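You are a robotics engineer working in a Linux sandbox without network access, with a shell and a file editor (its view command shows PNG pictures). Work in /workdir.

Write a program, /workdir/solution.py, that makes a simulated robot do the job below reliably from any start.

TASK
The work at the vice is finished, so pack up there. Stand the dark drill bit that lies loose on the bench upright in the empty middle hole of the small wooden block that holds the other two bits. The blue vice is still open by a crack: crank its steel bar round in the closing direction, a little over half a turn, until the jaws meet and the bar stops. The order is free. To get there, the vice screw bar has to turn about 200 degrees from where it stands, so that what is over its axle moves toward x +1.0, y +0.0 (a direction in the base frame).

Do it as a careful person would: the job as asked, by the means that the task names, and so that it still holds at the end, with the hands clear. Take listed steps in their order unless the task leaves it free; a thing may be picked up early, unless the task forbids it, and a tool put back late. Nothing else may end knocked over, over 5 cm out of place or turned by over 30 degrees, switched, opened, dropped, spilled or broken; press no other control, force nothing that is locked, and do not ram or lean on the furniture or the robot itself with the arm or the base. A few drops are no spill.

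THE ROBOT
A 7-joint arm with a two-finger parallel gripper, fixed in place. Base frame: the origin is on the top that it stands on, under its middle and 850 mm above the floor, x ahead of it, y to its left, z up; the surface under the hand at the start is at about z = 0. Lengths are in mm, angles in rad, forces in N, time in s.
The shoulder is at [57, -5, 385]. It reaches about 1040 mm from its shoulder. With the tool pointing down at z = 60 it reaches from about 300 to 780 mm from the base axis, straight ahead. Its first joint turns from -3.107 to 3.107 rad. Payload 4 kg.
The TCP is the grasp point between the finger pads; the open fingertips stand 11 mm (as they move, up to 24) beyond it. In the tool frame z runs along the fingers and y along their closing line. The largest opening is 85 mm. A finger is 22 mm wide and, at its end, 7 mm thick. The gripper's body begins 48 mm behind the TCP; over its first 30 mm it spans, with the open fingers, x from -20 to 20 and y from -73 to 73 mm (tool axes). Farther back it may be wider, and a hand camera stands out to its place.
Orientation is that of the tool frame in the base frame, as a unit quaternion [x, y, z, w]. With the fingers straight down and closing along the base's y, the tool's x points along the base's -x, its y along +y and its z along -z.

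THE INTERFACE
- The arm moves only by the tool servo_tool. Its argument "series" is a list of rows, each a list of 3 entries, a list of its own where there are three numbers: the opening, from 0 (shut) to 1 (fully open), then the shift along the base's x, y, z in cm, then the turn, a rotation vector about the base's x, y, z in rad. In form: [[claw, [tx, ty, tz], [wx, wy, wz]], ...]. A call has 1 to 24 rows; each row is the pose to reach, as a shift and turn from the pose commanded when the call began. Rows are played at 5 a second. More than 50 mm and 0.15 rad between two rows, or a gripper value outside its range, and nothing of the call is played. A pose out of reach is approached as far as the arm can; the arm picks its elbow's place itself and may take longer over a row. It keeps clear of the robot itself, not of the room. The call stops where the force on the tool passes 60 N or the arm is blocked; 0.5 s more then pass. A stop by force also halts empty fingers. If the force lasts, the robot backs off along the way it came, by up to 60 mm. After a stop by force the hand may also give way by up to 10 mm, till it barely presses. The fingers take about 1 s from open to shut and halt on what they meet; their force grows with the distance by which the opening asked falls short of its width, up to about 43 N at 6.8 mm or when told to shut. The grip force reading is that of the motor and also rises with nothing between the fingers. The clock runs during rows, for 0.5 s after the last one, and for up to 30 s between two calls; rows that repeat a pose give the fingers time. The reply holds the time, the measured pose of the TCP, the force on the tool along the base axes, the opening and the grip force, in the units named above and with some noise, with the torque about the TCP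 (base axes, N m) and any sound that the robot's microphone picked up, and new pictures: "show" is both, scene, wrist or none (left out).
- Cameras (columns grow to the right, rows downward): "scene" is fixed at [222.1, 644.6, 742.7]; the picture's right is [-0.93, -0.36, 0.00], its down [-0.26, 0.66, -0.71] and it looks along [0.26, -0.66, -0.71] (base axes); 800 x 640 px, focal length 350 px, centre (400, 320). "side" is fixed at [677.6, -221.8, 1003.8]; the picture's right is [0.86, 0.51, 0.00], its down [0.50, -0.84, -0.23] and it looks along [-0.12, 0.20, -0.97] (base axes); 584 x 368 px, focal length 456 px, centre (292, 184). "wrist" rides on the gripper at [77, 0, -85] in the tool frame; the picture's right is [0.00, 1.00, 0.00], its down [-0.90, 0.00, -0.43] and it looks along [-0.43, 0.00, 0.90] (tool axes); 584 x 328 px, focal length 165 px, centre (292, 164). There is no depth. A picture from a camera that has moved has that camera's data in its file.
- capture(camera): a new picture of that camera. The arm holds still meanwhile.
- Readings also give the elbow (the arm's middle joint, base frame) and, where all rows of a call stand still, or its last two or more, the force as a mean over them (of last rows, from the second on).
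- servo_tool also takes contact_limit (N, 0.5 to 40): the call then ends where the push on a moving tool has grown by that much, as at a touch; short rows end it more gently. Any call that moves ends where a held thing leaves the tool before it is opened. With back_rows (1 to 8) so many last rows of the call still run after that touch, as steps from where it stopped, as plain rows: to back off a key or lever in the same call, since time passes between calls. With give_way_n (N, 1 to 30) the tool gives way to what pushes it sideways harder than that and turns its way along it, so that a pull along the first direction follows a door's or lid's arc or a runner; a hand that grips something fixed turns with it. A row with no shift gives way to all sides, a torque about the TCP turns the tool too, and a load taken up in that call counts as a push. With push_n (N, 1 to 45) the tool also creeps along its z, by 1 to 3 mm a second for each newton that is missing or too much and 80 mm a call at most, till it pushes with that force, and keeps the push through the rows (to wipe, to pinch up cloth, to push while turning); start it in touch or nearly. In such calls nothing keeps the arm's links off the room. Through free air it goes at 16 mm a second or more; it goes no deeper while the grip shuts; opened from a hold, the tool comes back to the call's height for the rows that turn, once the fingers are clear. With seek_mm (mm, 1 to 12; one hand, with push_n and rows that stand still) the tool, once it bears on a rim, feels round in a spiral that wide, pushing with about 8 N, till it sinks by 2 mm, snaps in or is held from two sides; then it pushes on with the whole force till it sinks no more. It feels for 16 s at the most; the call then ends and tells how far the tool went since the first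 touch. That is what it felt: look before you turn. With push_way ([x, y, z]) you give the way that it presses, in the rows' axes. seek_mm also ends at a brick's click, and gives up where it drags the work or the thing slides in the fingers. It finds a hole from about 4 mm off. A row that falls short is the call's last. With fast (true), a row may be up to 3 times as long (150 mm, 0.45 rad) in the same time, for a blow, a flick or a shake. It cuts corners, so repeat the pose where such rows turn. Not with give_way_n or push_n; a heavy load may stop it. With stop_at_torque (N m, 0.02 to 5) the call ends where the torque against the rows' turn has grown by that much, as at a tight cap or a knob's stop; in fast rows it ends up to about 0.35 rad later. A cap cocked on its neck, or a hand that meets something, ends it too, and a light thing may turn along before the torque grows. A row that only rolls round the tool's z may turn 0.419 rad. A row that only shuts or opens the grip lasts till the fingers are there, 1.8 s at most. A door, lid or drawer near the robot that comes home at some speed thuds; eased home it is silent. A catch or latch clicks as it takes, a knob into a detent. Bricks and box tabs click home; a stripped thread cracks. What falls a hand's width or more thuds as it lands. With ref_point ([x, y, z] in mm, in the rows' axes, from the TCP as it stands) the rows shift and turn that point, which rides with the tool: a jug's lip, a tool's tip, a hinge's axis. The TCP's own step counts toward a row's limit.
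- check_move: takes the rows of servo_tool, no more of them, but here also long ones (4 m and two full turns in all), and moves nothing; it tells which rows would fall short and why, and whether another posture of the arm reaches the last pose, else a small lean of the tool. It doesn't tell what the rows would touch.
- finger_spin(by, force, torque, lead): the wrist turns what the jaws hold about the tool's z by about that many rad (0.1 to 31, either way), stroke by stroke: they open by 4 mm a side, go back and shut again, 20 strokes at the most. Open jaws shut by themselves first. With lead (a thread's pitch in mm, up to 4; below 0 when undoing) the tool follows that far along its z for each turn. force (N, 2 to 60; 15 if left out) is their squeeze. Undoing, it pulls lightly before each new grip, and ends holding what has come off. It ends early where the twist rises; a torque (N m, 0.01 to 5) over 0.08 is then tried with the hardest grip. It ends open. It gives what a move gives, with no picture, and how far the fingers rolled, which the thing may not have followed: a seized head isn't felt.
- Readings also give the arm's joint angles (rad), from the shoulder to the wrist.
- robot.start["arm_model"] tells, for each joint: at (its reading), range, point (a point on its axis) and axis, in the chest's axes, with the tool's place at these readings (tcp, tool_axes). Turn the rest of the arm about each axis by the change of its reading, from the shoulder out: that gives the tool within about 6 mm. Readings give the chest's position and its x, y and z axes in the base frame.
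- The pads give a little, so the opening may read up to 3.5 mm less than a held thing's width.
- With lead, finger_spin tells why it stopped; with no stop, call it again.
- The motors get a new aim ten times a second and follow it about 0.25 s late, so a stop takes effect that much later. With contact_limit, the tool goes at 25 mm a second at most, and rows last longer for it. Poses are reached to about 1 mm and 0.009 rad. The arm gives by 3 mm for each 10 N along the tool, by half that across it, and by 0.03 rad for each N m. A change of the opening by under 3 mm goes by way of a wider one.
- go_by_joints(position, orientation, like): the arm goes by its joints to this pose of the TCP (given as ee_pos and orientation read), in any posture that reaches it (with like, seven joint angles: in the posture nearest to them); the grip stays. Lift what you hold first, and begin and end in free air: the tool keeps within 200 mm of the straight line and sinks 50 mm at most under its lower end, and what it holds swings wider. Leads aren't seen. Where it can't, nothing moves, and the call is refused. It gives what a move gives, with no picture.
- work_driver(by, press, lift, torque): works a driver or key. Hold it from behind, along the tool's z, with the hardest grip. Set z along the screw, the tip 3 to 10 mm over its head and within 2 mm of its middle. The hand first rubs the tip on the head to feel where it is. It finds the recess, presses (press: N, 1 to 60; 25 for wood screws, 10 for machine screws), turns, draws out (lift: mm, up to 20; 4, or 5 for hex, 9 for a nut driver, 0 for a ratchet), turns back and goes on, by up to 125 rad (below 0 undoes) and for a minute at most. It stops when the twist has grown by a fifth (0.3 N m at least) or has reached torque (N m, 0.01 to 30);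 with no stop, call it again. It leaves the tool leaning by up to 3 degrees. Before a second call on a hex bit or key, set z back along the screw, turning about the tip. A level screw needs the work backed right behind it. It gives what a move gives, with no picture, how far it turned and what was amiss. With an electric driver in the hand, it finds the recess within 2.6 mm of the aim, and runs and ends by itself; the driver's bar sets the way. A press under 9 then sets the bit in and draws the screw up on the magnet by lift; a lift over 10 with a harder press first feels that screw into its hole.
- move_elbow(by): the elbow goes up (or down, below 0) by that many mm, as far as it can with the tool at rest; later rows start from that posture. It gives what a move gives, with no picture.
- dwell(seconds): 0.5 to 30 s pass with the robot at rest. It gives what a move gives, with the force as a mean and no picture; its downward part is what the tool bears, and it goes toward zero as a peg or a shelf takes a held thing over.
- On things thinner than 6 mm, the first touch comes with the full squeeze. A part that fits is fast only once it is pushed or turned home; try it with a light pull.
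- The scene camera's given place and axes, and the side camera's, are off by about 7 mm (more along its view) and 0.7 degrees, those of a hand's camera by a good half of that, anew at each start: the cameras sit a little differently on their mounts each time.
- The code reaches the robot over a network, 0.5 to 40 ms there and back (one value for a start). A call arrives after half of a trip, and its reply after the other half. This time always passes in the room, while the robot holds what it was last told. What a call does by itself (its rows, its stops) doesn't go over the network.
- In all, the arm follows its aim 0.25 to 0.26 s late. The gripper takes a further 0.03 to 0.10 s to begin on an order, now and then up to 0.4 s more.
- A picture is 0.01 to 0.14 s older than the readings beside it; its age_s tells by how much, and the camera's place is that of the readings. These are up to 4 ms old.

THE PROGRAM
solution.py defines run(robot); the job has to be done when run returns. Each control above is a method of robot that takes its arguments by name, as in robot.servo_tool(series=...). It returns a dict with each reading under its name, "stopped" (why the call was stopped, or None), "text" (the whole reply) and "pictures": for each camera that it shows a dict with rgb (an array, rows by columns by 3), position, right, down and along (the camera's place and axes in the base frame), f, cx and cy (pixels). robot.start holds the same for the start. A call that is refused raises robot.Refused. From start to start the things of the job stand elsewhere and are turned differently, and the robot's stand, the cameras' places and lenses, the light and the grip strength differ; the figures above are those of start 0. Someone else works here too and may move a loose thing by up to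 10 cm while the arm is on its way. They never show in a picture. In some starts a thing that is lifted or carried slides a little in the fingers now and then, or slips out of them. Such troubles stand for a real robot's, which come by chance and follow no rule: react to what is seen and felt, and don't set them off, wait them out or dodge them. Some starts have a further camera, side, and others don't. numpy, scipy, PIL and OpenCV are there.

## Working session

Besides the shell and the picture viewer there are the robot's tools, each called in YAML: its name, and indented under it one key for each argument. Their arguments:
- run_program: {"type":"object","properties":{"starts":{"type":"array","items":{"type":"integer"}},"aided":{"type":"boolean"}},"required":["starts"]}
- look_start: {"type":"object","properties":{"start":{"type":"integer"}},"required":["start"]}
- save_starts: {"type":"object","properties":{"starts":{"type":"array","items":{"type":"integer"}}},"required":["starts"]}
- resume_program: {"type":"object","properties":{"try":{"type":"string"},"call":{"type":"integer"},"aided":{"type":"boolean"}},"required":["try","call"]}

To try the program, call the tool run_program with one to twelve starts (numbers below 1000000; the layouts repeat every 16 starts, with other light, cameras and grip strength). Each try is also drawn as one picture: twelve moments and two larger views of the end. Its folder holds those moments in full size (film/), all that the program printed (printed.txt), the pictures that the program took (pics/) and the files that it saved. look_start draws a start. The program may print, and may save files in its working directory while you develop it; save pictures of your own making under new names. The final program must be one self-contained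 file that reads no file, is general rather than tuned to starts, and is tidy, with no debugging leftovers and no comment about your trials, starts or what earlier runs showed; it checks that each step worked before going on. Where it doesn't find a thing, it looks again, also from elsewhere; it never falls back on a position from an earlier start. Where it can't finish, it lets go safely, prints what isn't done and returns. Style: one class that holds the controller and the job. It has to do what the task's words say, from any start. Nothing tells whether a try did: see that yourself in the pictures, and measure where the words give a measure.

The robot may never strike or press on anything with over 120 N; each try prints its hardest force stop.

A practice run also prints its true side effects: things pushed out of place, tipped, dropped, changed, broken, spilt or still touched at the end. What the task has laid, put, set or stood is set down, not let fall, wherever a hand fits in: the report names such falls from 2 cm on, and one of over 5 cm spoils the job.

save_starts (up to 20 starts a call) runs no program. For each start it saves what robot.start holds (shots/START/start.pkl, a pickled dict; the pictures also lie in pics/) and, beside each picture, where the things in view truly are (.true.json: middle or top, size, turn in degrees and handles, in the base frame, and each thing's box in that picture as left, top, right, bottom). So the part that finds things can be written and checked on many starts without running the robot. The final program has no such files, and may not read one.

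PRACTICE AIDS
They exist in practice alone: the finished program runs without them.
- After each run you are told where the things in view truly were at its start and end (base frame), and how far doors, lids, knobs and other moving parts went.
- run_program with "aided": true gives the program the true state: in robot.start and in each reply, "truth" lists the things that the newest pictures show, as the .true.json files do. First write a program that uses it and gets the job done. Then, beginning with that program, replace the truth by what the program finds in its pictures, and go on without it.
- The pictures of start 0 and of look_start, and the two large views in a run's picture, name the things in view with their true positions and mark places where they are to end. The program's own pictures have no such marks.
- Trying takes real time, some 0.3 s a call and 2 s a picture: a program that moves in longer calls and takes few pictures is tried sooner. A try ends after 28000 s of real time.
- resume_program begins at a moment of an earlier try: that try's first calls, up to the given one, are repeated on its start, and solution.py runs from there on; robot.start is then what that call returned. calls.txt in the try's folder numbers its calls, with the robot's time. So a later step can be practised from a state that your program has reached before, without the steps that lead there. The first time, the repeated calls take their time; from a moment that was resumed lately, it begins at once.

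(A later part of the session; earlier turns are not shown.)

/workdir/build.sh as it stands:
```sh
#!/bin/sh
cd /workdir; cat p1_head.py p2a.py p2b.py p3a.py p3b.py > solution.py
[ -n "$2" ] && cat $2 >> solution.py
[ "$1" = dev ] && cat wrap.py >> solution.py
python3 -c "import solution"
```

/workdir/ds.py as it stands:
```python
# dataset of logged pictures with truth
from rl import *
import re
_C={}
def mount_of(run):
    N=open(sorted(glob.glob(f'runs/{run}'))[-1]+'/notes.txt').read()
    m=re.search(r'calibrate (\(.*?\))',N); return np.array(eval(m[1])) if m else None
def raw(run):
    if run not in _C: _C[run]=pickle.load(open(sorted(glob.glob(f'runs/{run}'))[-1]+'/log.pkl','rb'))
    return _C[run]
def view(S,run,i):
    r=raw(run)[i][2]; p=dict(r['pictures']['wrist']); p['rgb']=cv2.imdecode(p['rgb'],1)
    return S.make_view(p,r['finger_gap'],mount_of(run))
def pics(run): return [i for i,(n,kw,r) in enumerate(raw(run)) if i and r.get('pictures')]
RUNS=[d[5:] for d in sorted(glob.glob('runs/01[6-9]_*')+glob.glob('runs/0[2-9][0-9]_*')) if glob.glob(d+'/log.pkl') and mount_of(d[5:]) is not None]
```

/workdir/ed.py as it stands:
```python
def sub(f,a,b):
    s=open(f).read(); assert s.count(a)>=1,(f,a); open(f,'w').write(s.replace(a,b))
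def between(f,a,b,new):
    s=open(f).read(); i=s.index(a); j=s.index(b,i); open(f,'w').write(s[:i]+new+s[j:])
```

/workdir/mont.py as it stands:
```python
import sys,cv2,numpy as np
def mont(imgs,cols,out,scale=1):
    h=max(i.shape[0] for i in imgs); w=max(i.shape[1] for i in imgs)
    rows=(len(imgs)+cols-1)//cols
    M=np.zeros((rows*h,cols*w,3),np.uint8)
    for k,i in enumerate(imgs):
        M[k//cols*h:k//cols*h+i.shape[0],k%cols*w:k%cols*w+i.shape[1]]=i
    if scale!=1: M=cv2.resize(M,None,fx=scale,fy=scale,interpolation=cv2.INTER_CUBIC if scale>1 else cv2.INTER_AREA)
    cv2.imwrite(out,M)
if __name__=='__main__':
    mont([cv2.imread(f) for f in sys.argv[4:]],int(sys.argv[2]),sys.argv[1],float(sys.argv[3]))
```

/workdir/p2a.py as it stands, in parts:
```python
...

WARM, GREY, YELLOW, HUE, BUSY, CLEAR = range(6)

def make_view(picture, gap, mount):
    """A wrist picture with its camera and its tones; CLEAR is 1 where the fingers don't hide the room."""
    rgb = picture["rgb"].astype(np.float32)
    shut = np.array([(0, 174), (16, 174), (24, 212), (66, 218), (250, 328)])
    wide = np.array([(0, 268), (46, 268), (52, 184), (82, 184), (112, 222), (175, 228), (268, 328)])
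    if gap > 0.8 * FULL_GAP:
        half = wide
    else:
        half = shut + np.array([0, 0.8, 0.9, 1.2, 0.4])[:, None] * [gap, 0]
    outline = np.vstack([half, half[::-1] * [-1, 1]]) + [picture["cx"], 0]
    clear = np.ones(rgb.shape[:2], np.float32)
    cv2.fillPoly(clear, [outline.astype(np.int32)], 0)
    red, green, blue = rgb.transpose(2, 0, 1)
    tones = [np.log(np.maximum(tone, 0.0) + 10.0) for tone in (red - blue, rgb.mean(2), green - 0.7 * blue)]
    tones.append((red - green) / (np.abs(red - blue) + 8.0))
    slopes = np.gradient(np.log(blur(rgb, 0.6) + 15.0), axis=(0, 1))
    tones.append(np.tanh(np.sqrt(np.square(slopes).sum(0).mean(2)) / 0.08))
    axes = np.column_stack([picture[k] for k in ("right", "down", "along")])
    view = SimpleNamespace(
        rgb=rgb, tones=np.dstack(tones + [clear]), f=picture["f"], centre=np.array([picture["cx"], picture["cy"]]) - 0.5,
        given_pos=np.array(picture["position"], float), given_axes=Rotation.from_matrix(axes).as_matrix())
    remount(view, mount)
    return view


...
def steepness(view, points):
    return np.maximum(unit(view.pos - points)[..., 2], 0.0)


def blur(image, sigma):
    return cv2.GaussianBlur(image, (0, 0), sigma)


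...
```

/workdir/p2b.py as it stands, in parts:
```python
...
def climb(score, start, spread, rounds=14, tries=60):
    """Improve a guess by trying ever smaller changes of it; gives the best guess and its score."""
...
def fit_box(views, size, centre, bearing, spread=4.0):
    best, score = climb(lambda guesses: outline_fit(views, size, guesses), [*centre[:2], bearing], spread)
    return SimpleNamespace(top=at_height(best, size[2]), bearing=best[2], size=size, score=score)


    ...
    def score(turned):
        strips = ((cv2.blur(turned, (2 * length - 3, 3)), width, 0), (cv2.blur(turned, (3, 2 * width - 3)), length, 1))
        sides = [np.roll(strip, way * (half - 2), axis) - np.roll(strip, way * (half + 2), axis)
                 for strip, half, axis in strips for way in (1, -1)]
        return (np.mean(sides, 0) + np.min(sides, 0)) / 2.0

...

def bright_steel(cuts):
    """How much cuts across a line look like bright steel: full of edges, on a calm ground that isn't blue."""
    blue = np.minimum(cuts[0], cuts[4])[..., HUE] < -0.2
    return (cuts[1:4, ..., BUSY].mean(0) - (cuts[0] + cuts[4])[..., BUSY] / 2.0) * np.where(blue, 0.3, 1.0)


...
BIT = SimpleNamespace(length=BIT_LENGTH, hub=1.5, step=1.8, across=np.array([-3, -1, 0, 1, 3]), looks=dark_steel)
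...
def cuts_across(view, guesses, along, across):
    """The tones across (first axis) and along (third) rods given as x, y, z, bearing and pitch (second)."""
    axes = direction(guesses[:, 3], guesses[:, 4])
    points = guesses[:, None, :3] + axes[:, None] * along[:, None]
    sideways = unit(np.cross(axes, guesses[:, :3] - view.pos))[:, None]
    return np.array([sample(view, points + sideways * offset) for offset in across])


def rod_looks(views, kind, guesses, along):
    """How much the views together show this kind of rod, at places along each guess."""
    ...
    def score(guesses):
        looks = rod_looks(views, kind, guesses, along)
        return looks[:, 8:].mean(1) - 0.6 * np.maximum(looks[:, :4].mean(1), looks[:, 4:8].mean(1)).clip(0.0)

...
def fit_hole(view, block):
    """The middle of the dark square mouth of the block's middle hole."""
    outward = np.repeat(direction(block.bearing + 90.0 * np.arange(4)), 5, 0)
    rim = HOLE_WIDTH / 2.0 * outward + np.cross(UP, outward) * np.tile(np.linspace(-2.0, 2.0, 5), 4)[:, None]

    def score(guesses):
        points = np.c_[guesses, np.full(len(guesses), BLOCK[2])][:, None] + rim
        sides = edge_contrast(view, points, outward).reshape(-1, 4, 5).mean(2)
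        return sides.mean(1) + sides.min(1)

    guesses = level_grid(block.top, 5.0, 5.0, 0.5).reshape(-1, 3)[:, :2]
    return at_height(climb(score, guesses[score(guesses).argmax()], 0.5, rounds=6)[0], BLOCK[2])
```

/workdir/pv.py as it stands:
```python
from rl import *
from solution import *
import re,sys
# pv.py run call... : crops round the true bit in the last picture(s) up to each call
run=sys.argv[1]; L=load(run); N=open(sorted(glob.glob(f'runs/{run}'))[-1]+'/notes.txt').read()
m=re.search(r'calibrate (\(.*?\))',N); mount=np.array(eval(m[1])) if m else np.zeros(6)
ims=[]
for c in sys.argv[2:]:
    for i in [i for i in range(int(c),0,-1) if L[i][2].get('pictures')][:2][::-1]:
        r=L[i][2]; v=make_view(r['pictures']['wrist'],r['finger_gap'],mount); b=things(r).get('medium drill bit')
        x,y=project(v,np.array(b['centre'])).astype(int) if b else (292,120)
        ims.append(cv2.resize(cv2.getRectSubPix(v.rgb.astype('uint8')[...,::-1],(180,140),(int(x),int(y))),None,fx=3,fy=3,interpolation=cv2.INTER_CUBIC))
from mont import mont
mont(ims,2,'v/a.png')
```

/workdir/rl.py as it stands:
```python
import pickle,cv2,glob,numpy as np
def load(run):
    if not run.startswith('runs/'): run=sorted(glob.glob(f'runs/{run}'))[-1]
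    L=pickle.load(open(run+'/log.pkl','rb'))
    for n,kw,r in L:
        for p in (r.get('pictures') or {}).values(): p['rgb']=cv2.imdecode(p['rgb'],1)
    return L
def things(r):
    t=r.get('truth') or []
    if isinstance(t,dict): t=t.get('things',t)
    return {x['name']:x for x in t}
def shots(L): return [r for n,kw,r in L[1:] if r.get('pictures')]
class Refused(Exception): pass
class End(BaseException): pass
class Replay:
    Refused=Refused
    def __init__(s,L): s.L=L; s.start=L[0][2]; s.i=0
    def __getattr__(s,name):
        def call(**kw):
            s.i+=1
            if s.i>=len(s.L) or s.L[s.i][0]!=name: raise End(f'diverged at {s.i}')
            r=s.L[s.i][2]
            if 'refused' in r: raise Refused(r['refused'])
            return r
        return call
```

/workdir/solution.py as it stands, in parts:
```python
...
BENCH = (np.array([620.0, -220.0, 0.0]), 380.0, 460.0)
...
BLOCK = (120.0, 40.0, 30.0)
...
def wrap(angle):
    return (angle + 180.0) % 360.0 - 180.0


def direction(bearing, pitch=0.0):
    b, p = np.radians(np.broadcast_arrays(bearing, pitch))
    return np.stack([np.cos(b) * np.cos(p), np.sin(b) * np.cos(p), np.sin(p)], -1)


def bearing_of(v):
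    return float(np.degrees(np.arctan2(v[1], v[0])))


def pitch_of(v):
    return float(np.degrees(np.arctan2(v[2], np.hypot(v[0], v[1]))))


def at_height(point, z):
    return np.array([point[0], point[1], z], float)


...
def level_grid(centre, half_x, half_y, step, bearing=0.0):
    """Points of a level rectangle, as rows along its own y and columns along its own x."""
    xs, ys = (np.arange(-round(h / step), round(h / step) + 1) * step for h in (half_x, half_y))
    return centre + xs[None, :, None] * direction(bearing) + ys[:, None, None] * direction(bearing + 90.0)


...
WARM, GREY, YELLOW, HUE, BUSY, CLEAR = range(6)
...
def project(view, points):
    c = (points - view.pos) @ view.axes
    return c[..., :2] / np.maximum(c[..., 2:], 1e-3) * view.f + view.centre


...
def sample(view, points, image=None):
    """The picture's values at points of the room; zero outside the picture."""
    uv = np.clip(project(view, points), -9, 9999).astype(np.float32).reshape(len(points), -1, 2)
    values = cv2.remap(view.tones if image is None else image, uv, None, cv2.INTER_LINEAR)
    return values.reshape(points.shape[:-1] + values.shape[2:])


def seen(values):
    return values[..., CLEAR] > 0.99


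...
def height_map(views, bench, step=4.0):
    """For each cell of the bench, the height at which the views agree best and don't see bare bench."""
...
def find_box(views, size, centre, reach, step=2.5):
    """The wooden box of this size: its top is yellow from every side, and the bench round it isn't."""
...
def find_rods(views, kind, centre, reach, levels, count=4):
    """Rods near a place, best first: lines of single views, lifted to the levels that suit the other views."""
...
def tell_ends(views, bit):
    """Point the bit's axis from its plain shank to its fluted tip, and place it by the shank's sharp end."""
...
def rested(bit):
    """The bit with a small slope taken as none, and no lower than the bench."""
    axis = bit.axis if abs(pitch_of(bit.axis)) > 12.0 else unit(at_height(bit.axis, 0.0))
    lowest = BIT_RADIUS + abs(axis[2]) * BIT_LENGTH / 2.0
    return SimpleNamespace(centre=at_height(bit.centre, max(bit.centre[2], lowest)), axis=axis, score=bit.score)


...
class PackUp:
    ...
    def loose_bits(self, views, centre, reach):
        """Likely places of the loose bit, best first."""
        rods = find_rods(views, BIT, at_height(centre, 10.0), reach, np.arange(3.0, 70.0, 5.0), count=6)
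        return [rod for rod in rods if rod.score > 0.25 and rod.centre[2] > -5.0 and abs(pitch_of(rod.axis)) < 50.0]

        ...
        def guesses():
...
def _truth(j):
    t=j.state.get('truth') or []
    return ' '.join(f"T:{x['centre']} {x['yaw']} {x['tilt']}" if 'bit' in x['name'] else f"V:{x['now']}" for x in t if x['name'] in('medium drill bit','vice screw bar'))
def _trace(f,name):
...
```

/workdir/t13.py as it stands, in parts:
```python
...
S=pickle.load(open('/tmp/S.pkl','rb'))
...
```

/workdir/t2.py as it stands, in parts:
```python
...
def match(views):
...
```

View /workdir/v/a.png

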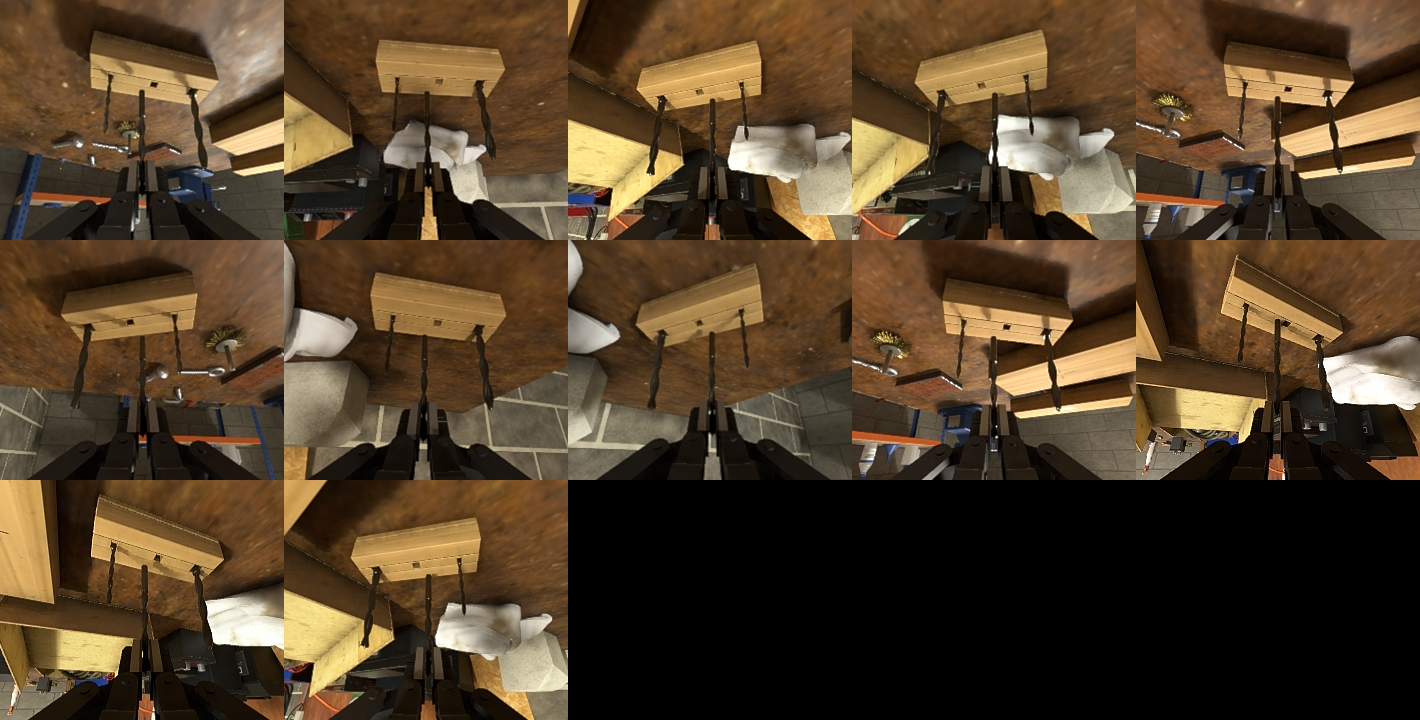

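```bash
cd /workdir && python3 - <<'E'
from ed import *
sub('p2b.py','''    """The middle of the dark square mouth of the block's middle hole."""''','''    """The middle of the dark square mouth of the block's middle hole, or None if it isn't near its place."""''')
sub('p2b.py','''    guesses = level_grid(block.top, 5.0, 5.0, 0.5).reshape(-1, 3)[:, :2]
    return at_height(climb(score, guesses[score(guesses).argmax()], 0.5, rounds=6)[0], BLOCK[2])''','''    guesses = level_grid(block.top, 5.0, 5.0, 0.5).reshape(-1, 3)[:, :2]
    best, contrast = climb(score, guesses[score(guesses).argmax()], 0.5, rounds=6)
    wood = np.exp(np.median(sample(view, level_grid(block.top, 15.0, 15.0, 3.0, block.bearing))[..., GREY]))
    return at_height(best, BLOCK[2]), contrast / wood''')
E
./build.sh; cat > t15.py <<'E'
from ds import *
import solution as S
rng=np.random.default_rng(0)
for run in RUNS:
    L=raw(run); n=0
    for i in pics(run):
        r=L[i][2]
        if 3.5<r['finger_gap']<8.5 and r['ee_pos'][2]<145:
            v=view(S,run,i); T=things(r); b=T.get('drill bit block')
            top=np.array(b['centre'])+[0,0,15]
            blk=S.SimpleNamespace(top=top,bearing=b['yaw']); h,s=S.fit_hole(v,blk)
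            F=[]
            for k in range(60):
                d=S.direction(rng.uniform(0,360))*rng.uniform(12,100)
                blk=S.SimpleNamespace(top=top+d,bearing=b['yaw']); F.append((S.fit_hole(v,blk)[1],S.fit_box([v],S.BLOCK,top+d,b['yaw']).score if 0 else 0))
            print(run,i,round(s,2),np.sort(np.array(F)[:,0])[-4:].round(2))
            n+=1
            if n>1: break
E
python3 t15.py
```

```text
016_start0 266 1.26 [ 0.71  0.84  0.87 29.49]
016_start0 268 1.24 [ 0.51  0.74  0.75 19.93]
016_start3 508 0.58 [ 0.58  0.59 22.37 22.39]
016_start3 510 0.47 [ 0.47  0.51  0.64 22.01]
016_start6 205 0.86 [0.54 0.69 0.91 9.3 ]
016_start6 207 0.82 [0.5  0.55 0.55 0.92]
016_start9 201 0.74 [22.02 22.15 22.19 23.03]
016_start9 203 0.74 [0.81 0.85 0.89 0.93]
017_start1 189 1.35 [ 0.67  1.04  1.26 23.  ]
017_start1 191 1.34 [ 0.82  0.88  0.92 27.37]
017_start11 190 1.02 [ 0.82 18.56 18.56 20.27]
017_start11 192 0.93 [ 0.37  0.49  0.64 21.59]
017_start2 195 0.79 [18.07 18.54 19.57 19.58]
017_start2 197 0.65 [0.58 0.77 0.77 0.86]
017_start7 195 0.82 [ 0.58  0.59 17.37 19.08]
017_start7 197 0.75 [0.39 0.41 0.52 0.71]
018_start1 388 1.3 [0.52 0.62 0.98 0.98]
018_start1 391 1.36 [0.44 0.47 0.75 0.82]
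018_start10 152 0.94 [ 1.07 17.2  17.68 20.05]
018_start10 164 0.95 [ 1.   17.05 17.24 18.74]
018_start13 812 0.99 [ 0.86  5.75 20.42 22.97]
018_start13 814 0.77 [ 0.89  1.2   1.68 13.01]
018_start6 400 0.92 [ 0.51  0.55 14.1  20.59]
018_start6 402 0.87 [ 0.43  0.49  0.52 17.89]
```

```bash
cd /workdir && cat > t15.py <<'E'
from ds import *
import solution as S
rng=np.random.default_rng(0)
for run in RUNS:
    L=raw(run); n=0
    for i in pics(run):
        r=L[i][2]
        if 3.5<r['finger_gap']<8.5 and r['ee_pos'][2]<145:
            v=view(S,run,i); T=things(r); b=T.get('drill bit block')
            top=np.array(b['centre'])+[0,0,15]
            F=[]
            for k in range(50):
                d=S.direction(rng.uniform(0,360) if k%2 else b['yaw']+180*(k%4>0))*rng.uniform(10,60)
                f=S.fit_box([v],S.BLOCK,top+d,b['yaw']); h,s=S.fit_hole(v,f)
                if np.linalg.norm(f.top-top-d)<6 and np.linalg.norm(f.top-top)>4 and f.score>.06: F.append((round(f.score,2),round(float(s),2),round(np.linalg.norm(d))))
            print(run,i,sorted(F,key=lambda x:-x[1])[:4])
            break
E
python3 t15.py
```

```text
016_start0 266 [(0.07, 0.46, 42), (0.07, 0.46, 41), (0.07, 0.46, 44), (0.07, 0.46, 34)]
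016_start3 508 [(0.08, 0.1, 17), (0.08, 0.1, 22), (0.07, 0.09, 31), (0.08, 0.09, 23)]
016_start6 205 [(0.09, 0.08, 25), (0.09, 0.08, 19), (0.12, 0.07, 19), (0.12, 0.07, 14)]
016_start9 201 [(0.1, 0.08, 18), (0.1, 0.08, 16), (0.1, 0.08, 14), (0.09, 0.07, 19)]
017_start1 189 [(0.06, 0.29, 38), (0.09, 0.14, 20), (0.09, 0.14, 17), (0.09, 0.14, 22)]
017_start11 190 [(0.06, 0.31, 28), (0.1, 0.15, 20), (0.1, 0.15, 19), (0.1, 0.15, 19)]
017_start2 195 [(0.06, 0.28, 40), (0.06, 0.28, 40), (0.06, 0.18, 35), (0.06, 0.18, 31)]
017_start7 195 [(0.07, 0.05, 18), (0.07, 0.05, 24), (0.07, 0.05, 25), (0.07, 0.05, 17)]
018_start1 388 [(0.09, 0.12, 16), (0.09, 0.12, 16), (0.09, 0.12, 17), (0.09, 0.12, 24)]
018_start10 152 [(0.08, 0.16, 19)]
018_start13 812 [(0.1, 0.14, 22), (0.1, 0.14, 29), (0.1, 0.14, 25), (0.1, 0.14, 29)]
018_start6 400 [(0.11, 0.08, 21), (0.11, 0.08, 19), (0.11, 0.08, 14), (0.11, 0.08, 25)]
```

```bash
cd /workdir && python3 - <<'E'
from ed import *
sub('p2b.py','''    """The middle of the dark square mouth of the block's middle hole, or None if it isn't near its place."""''','''    """The middle of the square mouth of the block's middle hole, and how dark that is against the wood."""''')
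sub('p2b.py',"return at_height(best, BLOCK[2]), contrast / wood","return at_height(best, BLOCK[2]), contrast / max(wood, 10.0)")
E
./build.sh; cat > mkex.py <<'E'
# collect examine pairs: (run, [idx...], truth)
from ds import *
import solution as S
out=[]
for run in RUNS:
    L=raw(run); N=open(f'runs/{run}/notes.txt').read().split('\n')
    P=pics(run); lastb=None
    for l in N:
        m=re.match(r'#(\d+) loose_bits',l)
        if not m: continue
        c=int(m[1]); idx=[i for i in P if i<=c][-2:]
        r=L[idx[-1]][2]
        cam=np.array(r['pictures']['wrist']['position'])
        if r['finger_gap']>30 or cam[2]>262: continue
        T=[things(L[i][2]).get('medium drill bit') for i in idx]; T=[t for t in T if t]
        out.append((run,idx,T[-1] if T else None))
pickle.dump(out,open('ex.pkl','wb')); print(len(out),sum(o[2] is None for o in out))
import collections
print(collections.Counter((round(o[2]['tilt']/10)*10,round(o[2]['centre'][2]/5)*5) for o in out if o[2]))
E
python3 mkex.py
```

```text
336 0
Counter({(0, 55): 202, (90, 5): 53, (90, 40): 50, (60, 30): 18, (120, 25): 4, (0, 45): 3, (120, 30): 2, (130, 30): 2, (90, 35): 1, (70, 20): 1})
```

```bash
cd /workdir && cat > t16.py <<'E'
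from ds import *
import solution as S, sys, time
from multiprocessing import Pool
EX=[e for e in pickle.load(open('ex.pkl','rb')) if not(e[2]['tilt']<10)]
def taxis(t):
    # candidates for the true axis (sign/bearing ambiguity)
    return [S.direction(t['yaw']+s,p*(90-t['tilt'])) for s in(90,-90) for p in(1,-1)]
def one(e):
    run,idx,t=e; V=[view(S,run,i) for i in idx]; c=np.array(t['centre'])
    mid=(V[0].pos+V[1].pos)/2; d=np.linalg.norm((mid-c)[:2])
    if d>80: return None
    R=S.find_rods(V,S.BIT,S.at_height(c+[5,5,0],10.),140,np.arange(3.,70.,5.),count=6)
    R=[r for r in R if r.centre[2]>-5 and abs(S.pitch_of(r.axis))<50]
    if not R: return run,idx,None
    b=S.tell_ends(V,R[0])
    if b is None: return run,idx,None
    b=S.rested(b); e=b.centre-c
    return run,idx,(round(b.score,2),round(R[1].score,2) if len(R)>1 else 0,round(e@b.axis,1),round(e@S.direction(S.bearing_of(b.axis)+90),1),round(e[2],1),round(S.pitch_of(b.axis)),t['tilt'],round(S.wrap(S.bearing_of(b.axis)-t['yaw'])),t['centre'])
if __name__=='__main__':
    with Pool(2) as p: res=[r for r in p.map(one,EX) if r]
    pickle.dump(res,open('/tmp/res.pkl','wb'))
    bad=0
    for run,idx,r in res:
        if r is None or r[0]<.55 or abs(r[2])>3 or abs(r[3])>1.5 or abs(r[4])>4: bad+=1; print(run,idx,r)
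    print(bad,len(res))
    import collections; print(collections.Counter((r[7]+22)//45*45 for _,_,r in res if r))
E
time python3 t16.py
```

```text
016_start3 [298, 302] (0.71, 0.55, np.float64(2.0), np.float64(2.1), np.float64(0.0), 0, 90, -91, [540.0, -51.0, 3.0])
016_start3 [401, 405] (0.66, 0.56, np.float64(-3.1), np.float64(-0.5), np.float64(-1.5), 0, 90, -90, [462.0, -289.0, 33.0])
017_start2 [133, 137] (0.52, 0.51, np.float64(0.8), np.float64(0.3), np.float64(0.0), 0, 90, -88, [651.0, -28.0, 3.0])
018_start1 [192, 196] (0.64, 0.51, np.float64(3.9), np.float64(1.0), np.float64(0.0), 0, 90, -90, [608.0, -247.0, 3.0])
018_start1 [248, 252] (0.49, 0.35, np.float64(0.8), np.float64(0.7), np.float64(2.4), 0, 90, -94, [569.0, -212.0, 3.0])
018_start10 [364, 368] (0.77, 0.77, np.float64(4.3), np.float64(-0.7), np.float64(-0.5), 0, 90, -90, [530.0, -132.0, 38.0])
018_start13 [103, 107] (0.64, 0.52, np.float64(4.6), np.float64(-0.0), np.float64(1.2), 0, 90, -89, [552.0, -63.0, 3.0])
018_start13 [200, 204] (0.7, 0.59, np.float64(3.4), np.float64(0.2), np.float64(0.5), 33, 125, -36, [484.0, -77.0, 28.0])
018_start13 [660, 664] (0.74, 0.74, np.float64(3.3), np.float64(1.7), np.float64(-0.7), 0, 90, -90, [503.0, -137.0, 38.0])
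018_start15 [42, 46] (0.54, 0.54, np.float64(0.3), np.float64(0.2), np.float64(0.0), 0, 90, -88, [651.0, -28.0, 3.0])
018_start15 [95, 99] (0.53, 0.5, np.float64(3.2), np.float64(0.1), np.float64(0.0), 0, 90, -86, [652.0, -28.0, 3.0])
018_start8 [141, 145] (0.51, 0.34, np.float64(17.5), np.float64(0.7), np.float64(2.9), 18, 69, -88, [536.0, -235.0, 19.0])
018_start8 [269, 273] (0.45, 0.45, np.float64(28.8), np.float64(-11.6), np.float64(45.9), 32, 90, -99, [472.0, -212.0, 3.0])
018_start8 [277, 281] (0.38, 0.37, np.float64(2.5), np.float64(1.6), np.float64(1.5), 0, 90, 90, [472.0, -212.0, 3.0])
018_start8 [335, 339] (0.46, 0.43, np.float64(-6.5), np.float64(14.4), np.float64(38.8), -30, 90, 81, [472.0, -212.0, 3.0])
018_start8 [343, 347] (0.48, 0.46, np.float64(-2.0), np.float64(10.9), np.float64(32.2), -29, 90, 85, [472.0, -212.0, 3.0])
018_start8 [351, 355] (0.45, 0.38, np.float64(24.4), np.float64(-12.4), np.float64(44.3), 41, 90, -98, [472.0, -212.0, 3.0])
018_start8 [360, 364] (0.46, 0.37, np.float64(25.8), np.float64(-11.8), np.float64(43.6), 30, 90, -100, [472.0, -212.0, 3.0])
018_start8 [368, 372] (0.48, 0.39, np.float64(-2.9), np.float64(12.4), np.float64(36.8), -31, 90, 83, [472.0, -212.0, 3.0])
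018_start8 [422, 426] (0.47, 0.34, np.float64(21.2), np.float64(-11.2), np.float64(40.5), 34, 90, -99, [472.0, -212.0, 3.0])
018_start8 [430, 434] (0.48, 0.33, np.float64(-1.8), np.float64(12.6), np.float64(35.5), -30, 90, 83, [472.0, -212.0, 3.0])
018_start8 [525, 529] (0.56, 0.56, np.float64(3.9), np.float64(-0.0), np.float64(1.1), 0, 90, 89, [458.0, -171.0, 38.0])
018_start8 [790, 794] (0.56, 0.33, np.float64(-26.8), np.float64(1.2), np.float64(0.0), 0, 90, 91, [442.0, -235.0, 3.0])
018_start8 [833, 837] (0.41, 0.32, np.float64(-1.7), np.float64(0.9), np.float64(-0.8), 32, 55, -78, [460.0, -196.0, 29.0])
018_start8 [841, 845] (0.4, 0.36, np.float64(-5.4), np.float64(0.2), np.float64(16.2), 27, 55, -176, [460.0, -196.0, 29.0])
018_start8 [849, 853] (0.4, 0.36, np.float64(-24.9), np.float64(-1.6), np.float64(8.8), 48, 55, 104, [460.0, -196.0, 29.0])
018_start8 [874, 878] (0.4, 0.37, np.float64(-22.1), np.float64(-2.2), np.float64(6.0), 43, 55, 179, [460.0, -196.0, 29.0])
018_start8 [882, 886] (0.41, 0.33, np.float64(12.1), np.float64(0.1), np.float64(11.8), -40, 55, -78, [460.0, -196.0, 29.0])
018_start8 [890, 894] (0.4, 0.35, np.float64(0.9), np.float64(0.7), np.float64(-1.2), 32, 55, -78, [460.0, -196.0, 29.0])
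018_start8 [899, 903] (0.38, 0.29, np.float64(-2.1), np.float64(1.2), np.float64(-0.6), 33, 55, -78, [460.0, -196.0, 29.0])
018_start8 [907, 911] (0.41, 0.38, np.float64(-15.0), np.float64(-0.2), np.float64(6.5), 34, 55, -177, [460.0, -196.0, 29.0])
018_start8 [915, 919] (0.42, 0.4, np.float64(-20.8), np.float64(-0.1), np.float64(8.4), 47, 55, 105, [460.0, -196.0, 29.0])
018_start8 [1013, 1017] (0.36, 0.35, np.float64(-10.7), np.float64(6.4), np.float64(-7.8), 0, 55, -170, [460.0, -196.0, 29.0])
018_start8 [1021, 1025] (0.42, 0.38, np.float64(19.6), np.float64(-3.7), np.float64(6.5), -34, 55, -68, [460.0, -196.0, 29.0])
018_start8 [1029, 1033] (0.37, 0.25, np.float64(-2.4), np.float64(0.7), np.float64(-0.2), 33, 55, -78, [460.0, -196.0, 29.0])
35 122
Counter({-90: 96, 90: 18, -45: 3, -180: 3, 135: 1, 180: 1})
real	0m41.151s
user	1m10.255s
sys	0m3.595s
```

```bash
cd /workdir && python3 pv.py 018_start8 145 281 794 837 && cp v/a.png v/b.png && python3 pv.py 018_start15 46 && cp v/a.png v/c.png && python3 pv.py 018_start1 252 && python3 - <<'E'
import cv2
from mont import mont
b,c,a=[cv2.imread(f'v/{n}.png') for n in 'bca']
import numpy as np
L=np.vstack([b[:840],c]); R=np.vstack([b[840:],a])
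cv2.imwrite('v/a.png',cv2.resize(np.hstack([L,R]),None,fx=.75,fy=.75,interpolation=cv2.INTER_AREA))
E
```

```text
(no output)
```

View /workdir/v/a.png

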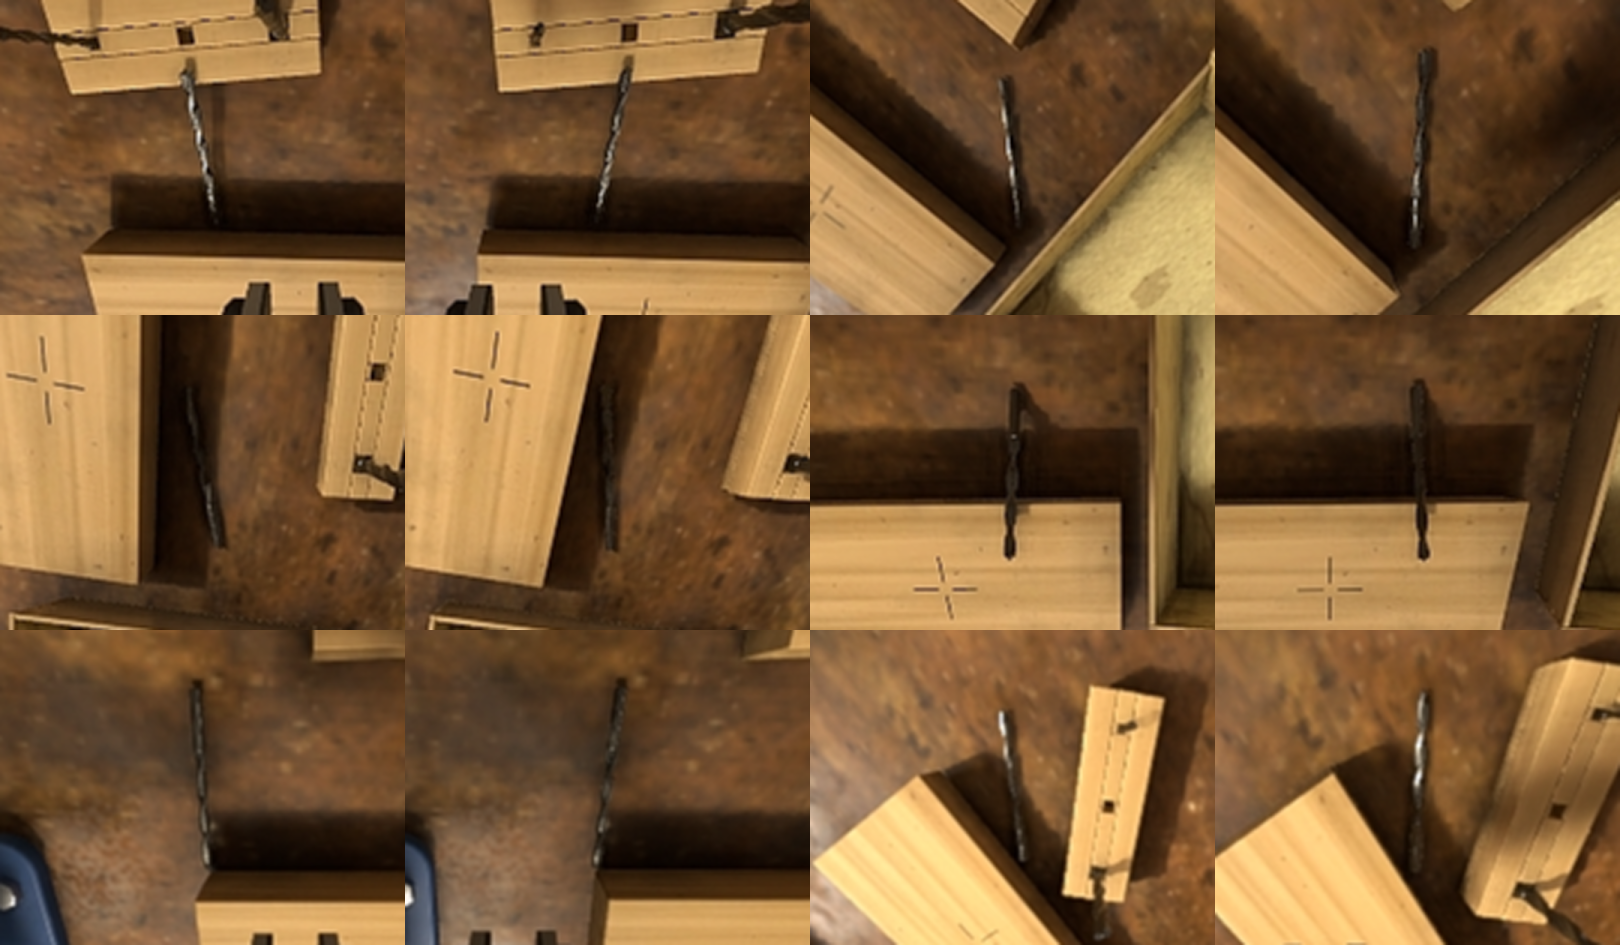

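```bash
cd /workdir && cat > t17.py <<'E'
from ds import *
import solution as S, sys
from mont import mont
ims=[]
for run,i in [('018_start8',145),('018_start8',281),('018_start8',794),('018_start8',837),('018_start15',46),('018_start1',252),('017_start2',137),('018_start13',107)]:
    v=view(S,run,i); b=things(raw(run)[i][2])['medium drill bit']; x,y=S.project(v,np.array(b['centre'])).astype(int)
    c=v.rgb[y-55:y+55,x-35:x+35]; c2=cv2.GaussianBlur(c,(0,0),.6)
    R,G,B=c2.transpose(2,0,1)
    f1=np.log((R+4)/(B+4)); f2=np.log((R+4)/(G+4)); f3=np.log(c.mean(2)+5)
    g=lambda f,a,b: np.repeat(np.clip((f-a)/(b-a)*255,0,255).astype('uint8')[...,None],3,2)
    ims.append(np.vstack([(255*(c/255)**.5).astype('uint8')[...,::-1],g(f1,0,1.3),g(f2,-.05,.6)]))
mont(ims,8,'v/a.png',2.6)
E
python3 t17.py
```

```text
(no output)
```

View /workdir/v/a.png

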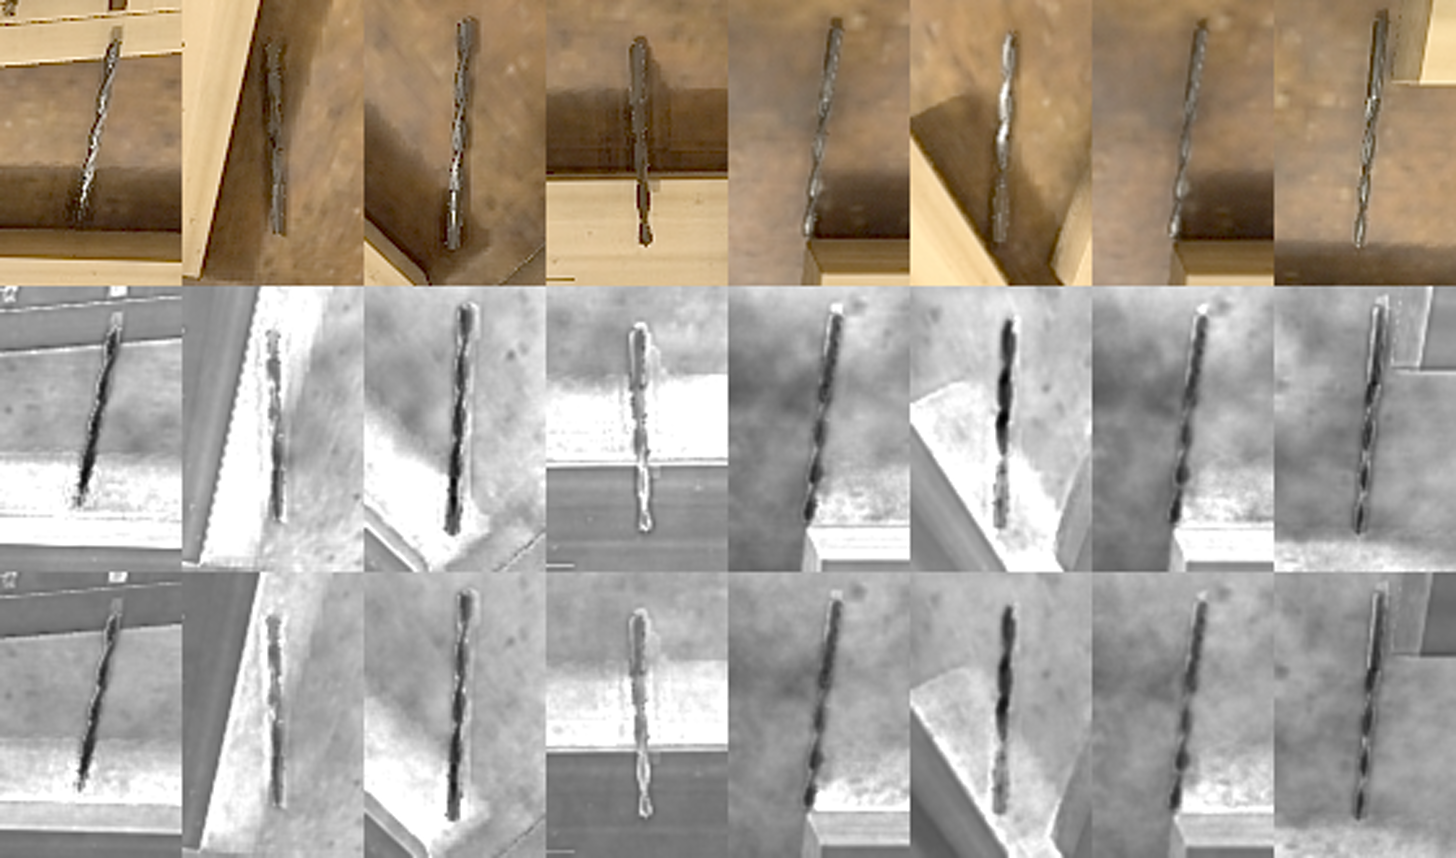

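```bash
cd /workdir && cat > mkex.py <<'E'
# collect view sets: kind, run, idx, truth
from ds import *
import solution as S
out=[]
for run in RUNS:
    L=raw(run); N=open(f'runs/{run}/notes.txt').read().split('\n')
    P=pics(run); seen=set()
    for l in N:
        m=re.match(r'#(\d+) (loose_bits|survey)',l)
        if not m: continue
        c=int(m[1]); Q=[i for i in P if i<=c]
        r=L[Q[-1]][2]; cam=np.array(r['pictures']['wrist']['position'])
        if m[2]=='survey': kind,idx='survey',Q[-9:]
        elif r['finger_gap']>30: continue
        else:
            z=[L[i][2]['pictures']['wrist']['position'][2] for i in Q[-4:]]
            c4=[np.array(L[i][2]['pictures']['wrist']['position']) for i in Q[-4:]]
            d=np.linalg.norm((c4[-1]-c4[-2])[:2])
            if abs(d-100)<8: kind,idx='close',Q[-2:]
            elif len(z)==4 and np.ptp(z)<15 and min(z)>270: kind,idx='near',Q[-4:]
            else: continue
        T=[things(L[i][2]).get('medium drill bit') for i in idx]; T=[t for t in T if t]
        if not T: continue
        t=T[-1]; cams=np.array([L[i][2]['pictures']['wrist']['position'] for i in idx])
        loose=t['tilt']>10
        if kind=='close':
            if not loose or np.linalg.norm((cams.mean(0)-t['centre'])[:2])>200: kind='false'
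            elif np.linalg.norm((cams.mean(0)-t['centre'])[:2])>80: continue
        elif not loose: continue
        key=(kind,tuple(np.round(cams.mean(0)/15)),tuple(t['centre']) if kind!='false' else 0)
        if key in seen: continue
        seen.add(key); out.append((kind,run,idx,t))
pickle.dump(out,open('ex.pkl','wb'))
import collections
print(collections.Counter(o[0] for o in out))
E
python3 mkex.py; cat > t16.py <<'E'
from ds import *
import solution as S, sys, time, importlib
from multiprocessing import Pool
EX=pickle.load(open('ex.pkl','rb'))
if len(sys.argv)>2: exec(open(sys.argv[2]).read(),S.__dict__)
f=lambda x,n=1: round(float(x),n)
def terrain(run):
    fn=f'/tmp/ter_{run}.pkl'
    if not glob.glob(fn):
        V=[view(S,run,i) for i in pics(run)[:9]]
        j=dict(terrain=S.height_map(V,S.BENCH),offcut=S.find_box(V,S.OFFCUT,S.BENCH[0],S.BENCH[2]),block=S.find_box(V,S.BLOCK,S.BENCH[0],S.BENCH[2]))
        pickle.dump(j,open(fn,'wb'))
    j=S.PackUp(S.SimpleNamespace(start=raw(run)[0][2])); vars(j).update(pickle.load(open(fn,'rb')))
    vb=things(raw(run)[0][2]).get('vice screw bar')
    if vb: j.vice=S.SimpleNamespace(hub=np.array(vb['handles'][0]),bearing=0.,side=1.)
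    return j
def one(e):
    kind,run,idx,t=e; V=[view(S,run,i) for i in idx]; c=np.array(t['centre']); j=terrain(run)
    mid=np.mean([v.pos for v in V],0)
    if kind=='survey': R=j.loose_bits(V,S.BENCH[0],S.BENCH[2])
    elif kind=='near': R=j.loose_bits(V,mid,260.)
    else: R=j.loose_bits(V,c+[5,5,0] if kind=='close' else mid,140.)
    if kind=='false': return e,[(f(r.score,2),r.guess.round().astype(int).tolist()) for r in R[:1]]
    if kind!='close':
        ok=[np.linalg.norm(r.centre-c)<25 for r in R]
        return e,(ok.index(True) if any(ok) else 9,[f(r.score,2) for r in R[:3]],R[0].guess.round().astype(int).tolist() if R else 0)
    if not R: return e,None
    b=S.tell_ends(V,R[0])
    if b is None: return e,None
    b=S.rested(b); d=b.centre-c
    return e,(f(b.score,2),f(d@b.axis),f(d@S.direction(S.bearing_of(b.axis)+90)),f(d[2]),round(S.pitch_of(b.axis)),t['tilt'],round(S.wrap(S.bearing_of(b.axis)-t['yaw'])),t['centre'])
if __name__=='__main__':
    kinds=sys.argv[1].split(',')
    with Pool(2) as p: res=p.map(one,[e for e in EX if e[0] in kinds],chunksize=8)
    for kind in kinds:
        R=[(e,r) for e,r in res if e[0]==kind]
        if kind=='close':
            bad=[(e,r) for e,r in R if r is None or abs(r[1])>4 or abs(r[2])>2 or abs(r[3])>4]
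            for e,r in bad[:14]: print(e[1],e[2],r)
            G=np.array([r[:4] for e,r in R if r and (e,r) not in bad])
            print('close bad',len(bad),'/',len(R),'scores',np.sort(G[:,0])[:12],np.median(G[:,0]),'mean',G[:,1:].mean(0).round(2),'sd',G[:,1:].std(0).round(2),'flipped?',sum(r[6]>0 for e,r in R if r and r[5]==90))
        elif kind=='false':
            top=sorted([(r[0],e[1],e[2]) for e,r in R if r],reverse=True); print('false',len(R)); [print(' ',t) for t in top[:8]]
        else:
            print(kind,len(R),'ranks',np.bincount([r[0] for e,r in R]))
            for e,r in [x for x in R if x[1][0]>0][:10]: print(' ',e[1],e[2][-1],e[3]['centre'],r)
E
time python3 t16.py close,false,near,survey
```

```text
Counter({'close': 100, 'false': 84, 'near': 38, 'survey': 20})
016_start3 [298, 302] (0.71, 2.0, 2.1, 0.0, 0, 90, -91, [540.0, -51.0, 3.0])
018_start10 [364, 368] (0.77, 4.3, -0.7, -0.5, 0, 90, -90, [530.0, -132.0, 38.0])
018_start13 [103, 107] (0.64, 4.6, -0.0, 1.2, 0, 90, -89, [552.0, -63.0, 3.0])
018_start8 [141, 145] (0.51, 17.5, 0.7, 2.9, 18, 69, -88, [536.0, -235.0, 19.0])
018_start8 [269, 273] (0.45, 28.8, -11.6, 45.9, 32, 90, -99, [472.0, -212.0, 3.0])
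018_start8 [335, 339] (0.46, -6.5, 14.4, 38.8, -30, 90, 81, [472.0, -212.0, 3.0])
018_start8 [360, 364] (0.46, 25.8, -11.8, 43.6, 30, 90, -100, [472.0, -212.0, 3.0])
018_start8 [368, 372] (0.48, -2.9, 12.4, 36.8, -31, 90, 83, [472.0, -212.0, 3.0])
018_start8 [586, 590] (0.54, -10.6, -0.4, 0.0, 0, 90, -94, [503.0, -222.0, 3.0])
018_start8 [790, 794] (0.56, -26.8, 1.2, 0.0, 0, 90, 91, [442.0, -235.0, 3.0])
018_start8 [841, 845] (0.4, -5.4, 0.2, 16.2, 27, 55, -176, [460.0, -196.0, 29.0])
018_start8 [849, 853] (0.4, -24.9, -1.6, 8.8, 48, 55, 104, [460.0, -196.0, 29.0])
018_start8 [915, 919] (0.42, -20.8, -0.1, 8.4, 47, 55, 105, [460.0, -196.0, 29.0])
018_start8 [1021, 1025] (0.42, 19.6, -3.7, 6.5, -34, 55, -68, [460.0, -196.0, 29.0])
close bad 14 / 100 scores [0.37 0.38 0.41 0.49 0.52 0.53 0.54 0.55 0.55 0.56 0.56 0.56] 0.7 mean [ 1.23  0.23 -0.32] sd [1.31 0.56 1.14] flipped? 11
false 84
  ((0.45, [455, 4, 18, 2, -9]), '018_start8', [955, 959])
  ((0.43, [439, 4, 22, 182, -10]), '016_start3', [1364, 1368])
  ((0.42, [361, -620, 17, 4, 16]), '016_start3', [2915, 2919])
  ((0.41, [813, 101, 33, -13, -37]), '016_start6', [407, 411])
  ((0.41, [455, 4, 18, 2, -9]), '018_start8', [326, 330])
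  ((0.4, [816, 199, 35, -7, 33]), '016_start3', [855, 859])
  ((0.4, [781, 195, 48, 0, -4]), '016_start3', [598, 602])
  ((0.4, [777, 195, 49, 0, -4]), '016_start3', [1090, 1094])
near 38 ranks [36  1  0  0  0  0  0  0  0  1]
  017_start7 130 [601.0, -28.0, 3.0] (9, [0.37, 0.3], [466, -459, 46, 31, 40])
  018_start8 869 [460.0, -196.0, 29.0] (1, [0.42, 0.37, 0.37], [602, -310, 8, 129, 35])
survey 20 ranks [18  1  1]
  018_start8 320 [472.0, -212.0, 3.0] (2, [0.35, 0.33, 0.32], [474, 5, 28, 4, 1])
  018_start8 941 [460.0, -196.0, 29.0] (1, [0.36, 0.33, 0.33], [465, 4, 26, 2, -7])
real	4m31.193s
user	8m23.743s
sys	0m5.940s
```

```bash
cd /workdir && cp p2a.py /tmp/p2a.bak && cp p2b.py /tmp/p2b.bak && python3 - <<'E'
from ed import *
sub('p2a.py','WARM, GREY, YELLOW, HUE, BUSY, CLEAR = range(6)','WARM, GREY, YELLOW, HUE, RED, BUSY, CLEAR = range(7)')
sub('p2a.py','''    slopes = np.grad''','''    tones.append(np.log((blur(red, 0.5) + 5.0) / (blur(green, 0.5) + 5.0)))
    slopes = np.grad''')
E
./build.sh; cat > /tmp/v1.py <<'E'
def dark_steel(cuts):
    core = (cuts[1] + cuts[2] + cuts[3]) / 3.0
    dip = 0.7 * np.minimum(cuts[0], cuts[4]) + 0.15 * (cuts[0] + cuts[4]) - core
    unlike = np.maximum(np.abs(cuts[0] - cuts[4])[..., RED] - 0.1, 0.0)
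    return np.tanh(np.maximum(dip[..., RED] / 0.09, 2.0 * dip[..., GREY] - 1.2).clip(-0.2)) * np.exp(- 6.0 * unlike)
BIT.looks=dark_steel
E
time python3 t16.py close,false /tmp/v1.py
```

```text
016_start3 [241, 245] (0.44, 5.9, 0.8, 0.7, 0, 90, -91, [489.0, -102.0, 38.0])
016_start3 [401, 405] (0.41, -0.7, -0.3, -4.7, 0, 90, -89, [462.0, -289.0, 33.0])
018_start1 [192, 196] (0.64, 5.7, -0.2, 0.7, 0, 90, -89, [608.0, -247.0, 3.0])
018_start13 [103, 107] (0.42, -20.8, 0.2, 0.0, 0, 90, 92, [552.0, -63.0, 3.0])
018_start13 [299, 303] (0.63, 4.1, 0.4, 4.7, 36, 122, -38, [493.0, -72.0, 26.0])
018_start13 [548, 552] (0.49, 3.8, 1.0, -4.4, 0, 90, -89, [437.0, -156.0, 38.0])
018_start6 [132, 136] (0.35, -3.4, -1.6, 4.4, -40, 126, -35, [512.0, -78.0, 29.0])
018_start6 [273, 277] (0.38, -1.0, -2.2, -8.0, 0, 90, -86, [496.0, -122.0, 38.0])
018_start8 [141, 145] (0.73, 7.6, 0.4, 2.7, 20, 69, -87, [536.0, -235.0, 19.0])
018_start8 [915, 919] (0.49, 6.3, 0.2, -6.1, 20, 55, -75, [460.0, -196.0, 29.0])
018_start8 [1021, 1025] (0.56, 4.1, -0.3, 5.6, 42, 55, -78, [460.0, -196.0, 29.0])
close bad 11 / 100 scores [0.4  0.41 0.41 0.41 0.42 0.43 0.43 0.44 0.44 0.45 0.45 0.45] 0.56 mean [ 0.97 -0.11  0.23] sd [1.35 0.56 1.41] flipped? 13
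false 84
  ((0.53, [785, -264, 5, 104, 4]), '018_start15', [261, 265])
  ((0.51, [321, -151, 33, 124, -41]), '016_start3', [791, 795])
  ((0.46, [705, 33, 29, 75, 48]), '016_start3', [695, 699])
  ((0.45, [734, -258, 11, 106, 1]), '016_start3', [713, 717])
  ((0.45, [726, -126, 12, 171, 1]), '016_start3', [963, 967])
  ((0.44, [761, 44, 46, 70, 48]), '018_start15', [292, 296])
  ((0.44, [761, 43, 44, 72, 46]), '018_start8', [964, 968])
  ((0.44, [755, 29, 27, 80, 50]), '018_start8', [972, 976])
real	1m4.661s
user	1m50.630s
sys	0m4.807s
```

```bash
cd /workdir && cat > mkcuts.py <<'E'
import sys; sys.argv=sys.argv[:1]+['x']+sys.argv[1:]
from t16 import *
OLD=None
src=open('/tmp/p2b.bak').read(); ns=dict(S.__dict__); exec(src[src.index('def dark_steel'):src.index('def bright_steel')],ns); OLD=ns['dark_steel']
ns=dict(S.__dict__,BIT=S.SimpleNamespace()); exec(open('/tmp/v1.py').read(),ns); NEW=ns['dark_steel']
CUES=[OLD,NEW] if len(sys.argv)<3 else [S.BIT.looks]
def kind_(l): return S.SimpleNamespace(**dict(vars(S.BIT),looks=l))
BOTH=kind_(lambda c:np.maximum(OLD(c),NEW(c)))
al=np.linspace(-45,45,30); be=np.array([-59,-56,-53,-50.5,50.5,53,56,59])
def cuts(V,g):
    out=[]
    for v in V:
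        c=S.cuts_across(v,g[None],np.r_[al,be],1.8*np.array([-3,-1,0,1,3]))[:,0]
        w=S.seen(c).all(0)*S.steepness(v,g[:3])**2
        if w.mean()>.1: out.append((c,w))
    return out
def job(e):
    kind,run,idx,t=e; V=[view(S,run,i) for i in idx]; c=np.array(t['centre']); mid=np.mean([v.pos for v in V],0); out=[]
    if kind!='false':
        G=np.array([[*c,b,abs(90-t['tilt'])] for b in (np.arange(0,360,2.) if abs(90-t['tilt'])>3 else [t['yaw']+90.])])
        sc=lambda G:S.rod_looks(V,BOTH,G,al).mean(1)
        g=G[sc(G).argmax()]; a=S.direction(g[3]+90); ways=np.array([np.r_[a,0,0],[0,0,1,0,0],[0,0,0,1,0],[0,0,0,0,1]])
        ch,_=S.climb(lambda x:sc(g+x@ways)-.005*(x**2).sum(1),np.zeros(4),1.,rounds=6); g=g+ch@ways
        out.append((kind,run,idx[-1],1,g,cuts(V,g)))
    if kind!='close':
        for l in CUES:
            ce,re_=(S.BENCH[0],S.BENCH[2]) if kind=='survey' else (mid,260. if kind=='near' else 140.)
            for r in S.find_rods(V,kind_(l),S.at_height(ce,10.),re_,np.arange(3.,70.,5.),count=3):
                if r.centre[2]>-5 and abs(S.pitch_of(r.axis))<50 and (kind=='false' or np.linalg.norm(r.centre-c)>60): out.append((kind,run,idx[-1],0,r.guess,cuts(V,r.guess)))
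    return out
if __name__=='__main__':
    with Pool(2) as p: R=sum(p.map(job,EX,chunksize=6),[])
    pickle.dump(R,open('/tmp/cuts%d.pkl'%len(glob.glob('/tmp/cuts*.pkl')),'wb')); print(len(R),sum(r[3] for r in R))
E
time python3 mkcuts.py; python3 -c "import sklearn" ; python3 -c "import torch"
```

```text
871 158
real	5m15.559s
user	8m3.996s
sys	1m28.615s
Traceback (most recent call last):
  File "<string>", line 1, in <module>
    import sklearn
ModuleNotFoundError: No module named 'sklearn'
Traceback (most recent call last):
  File "<string>", line 1, in <module>
    import torch
ModuleNotFoundError: No module named 'torch'
```

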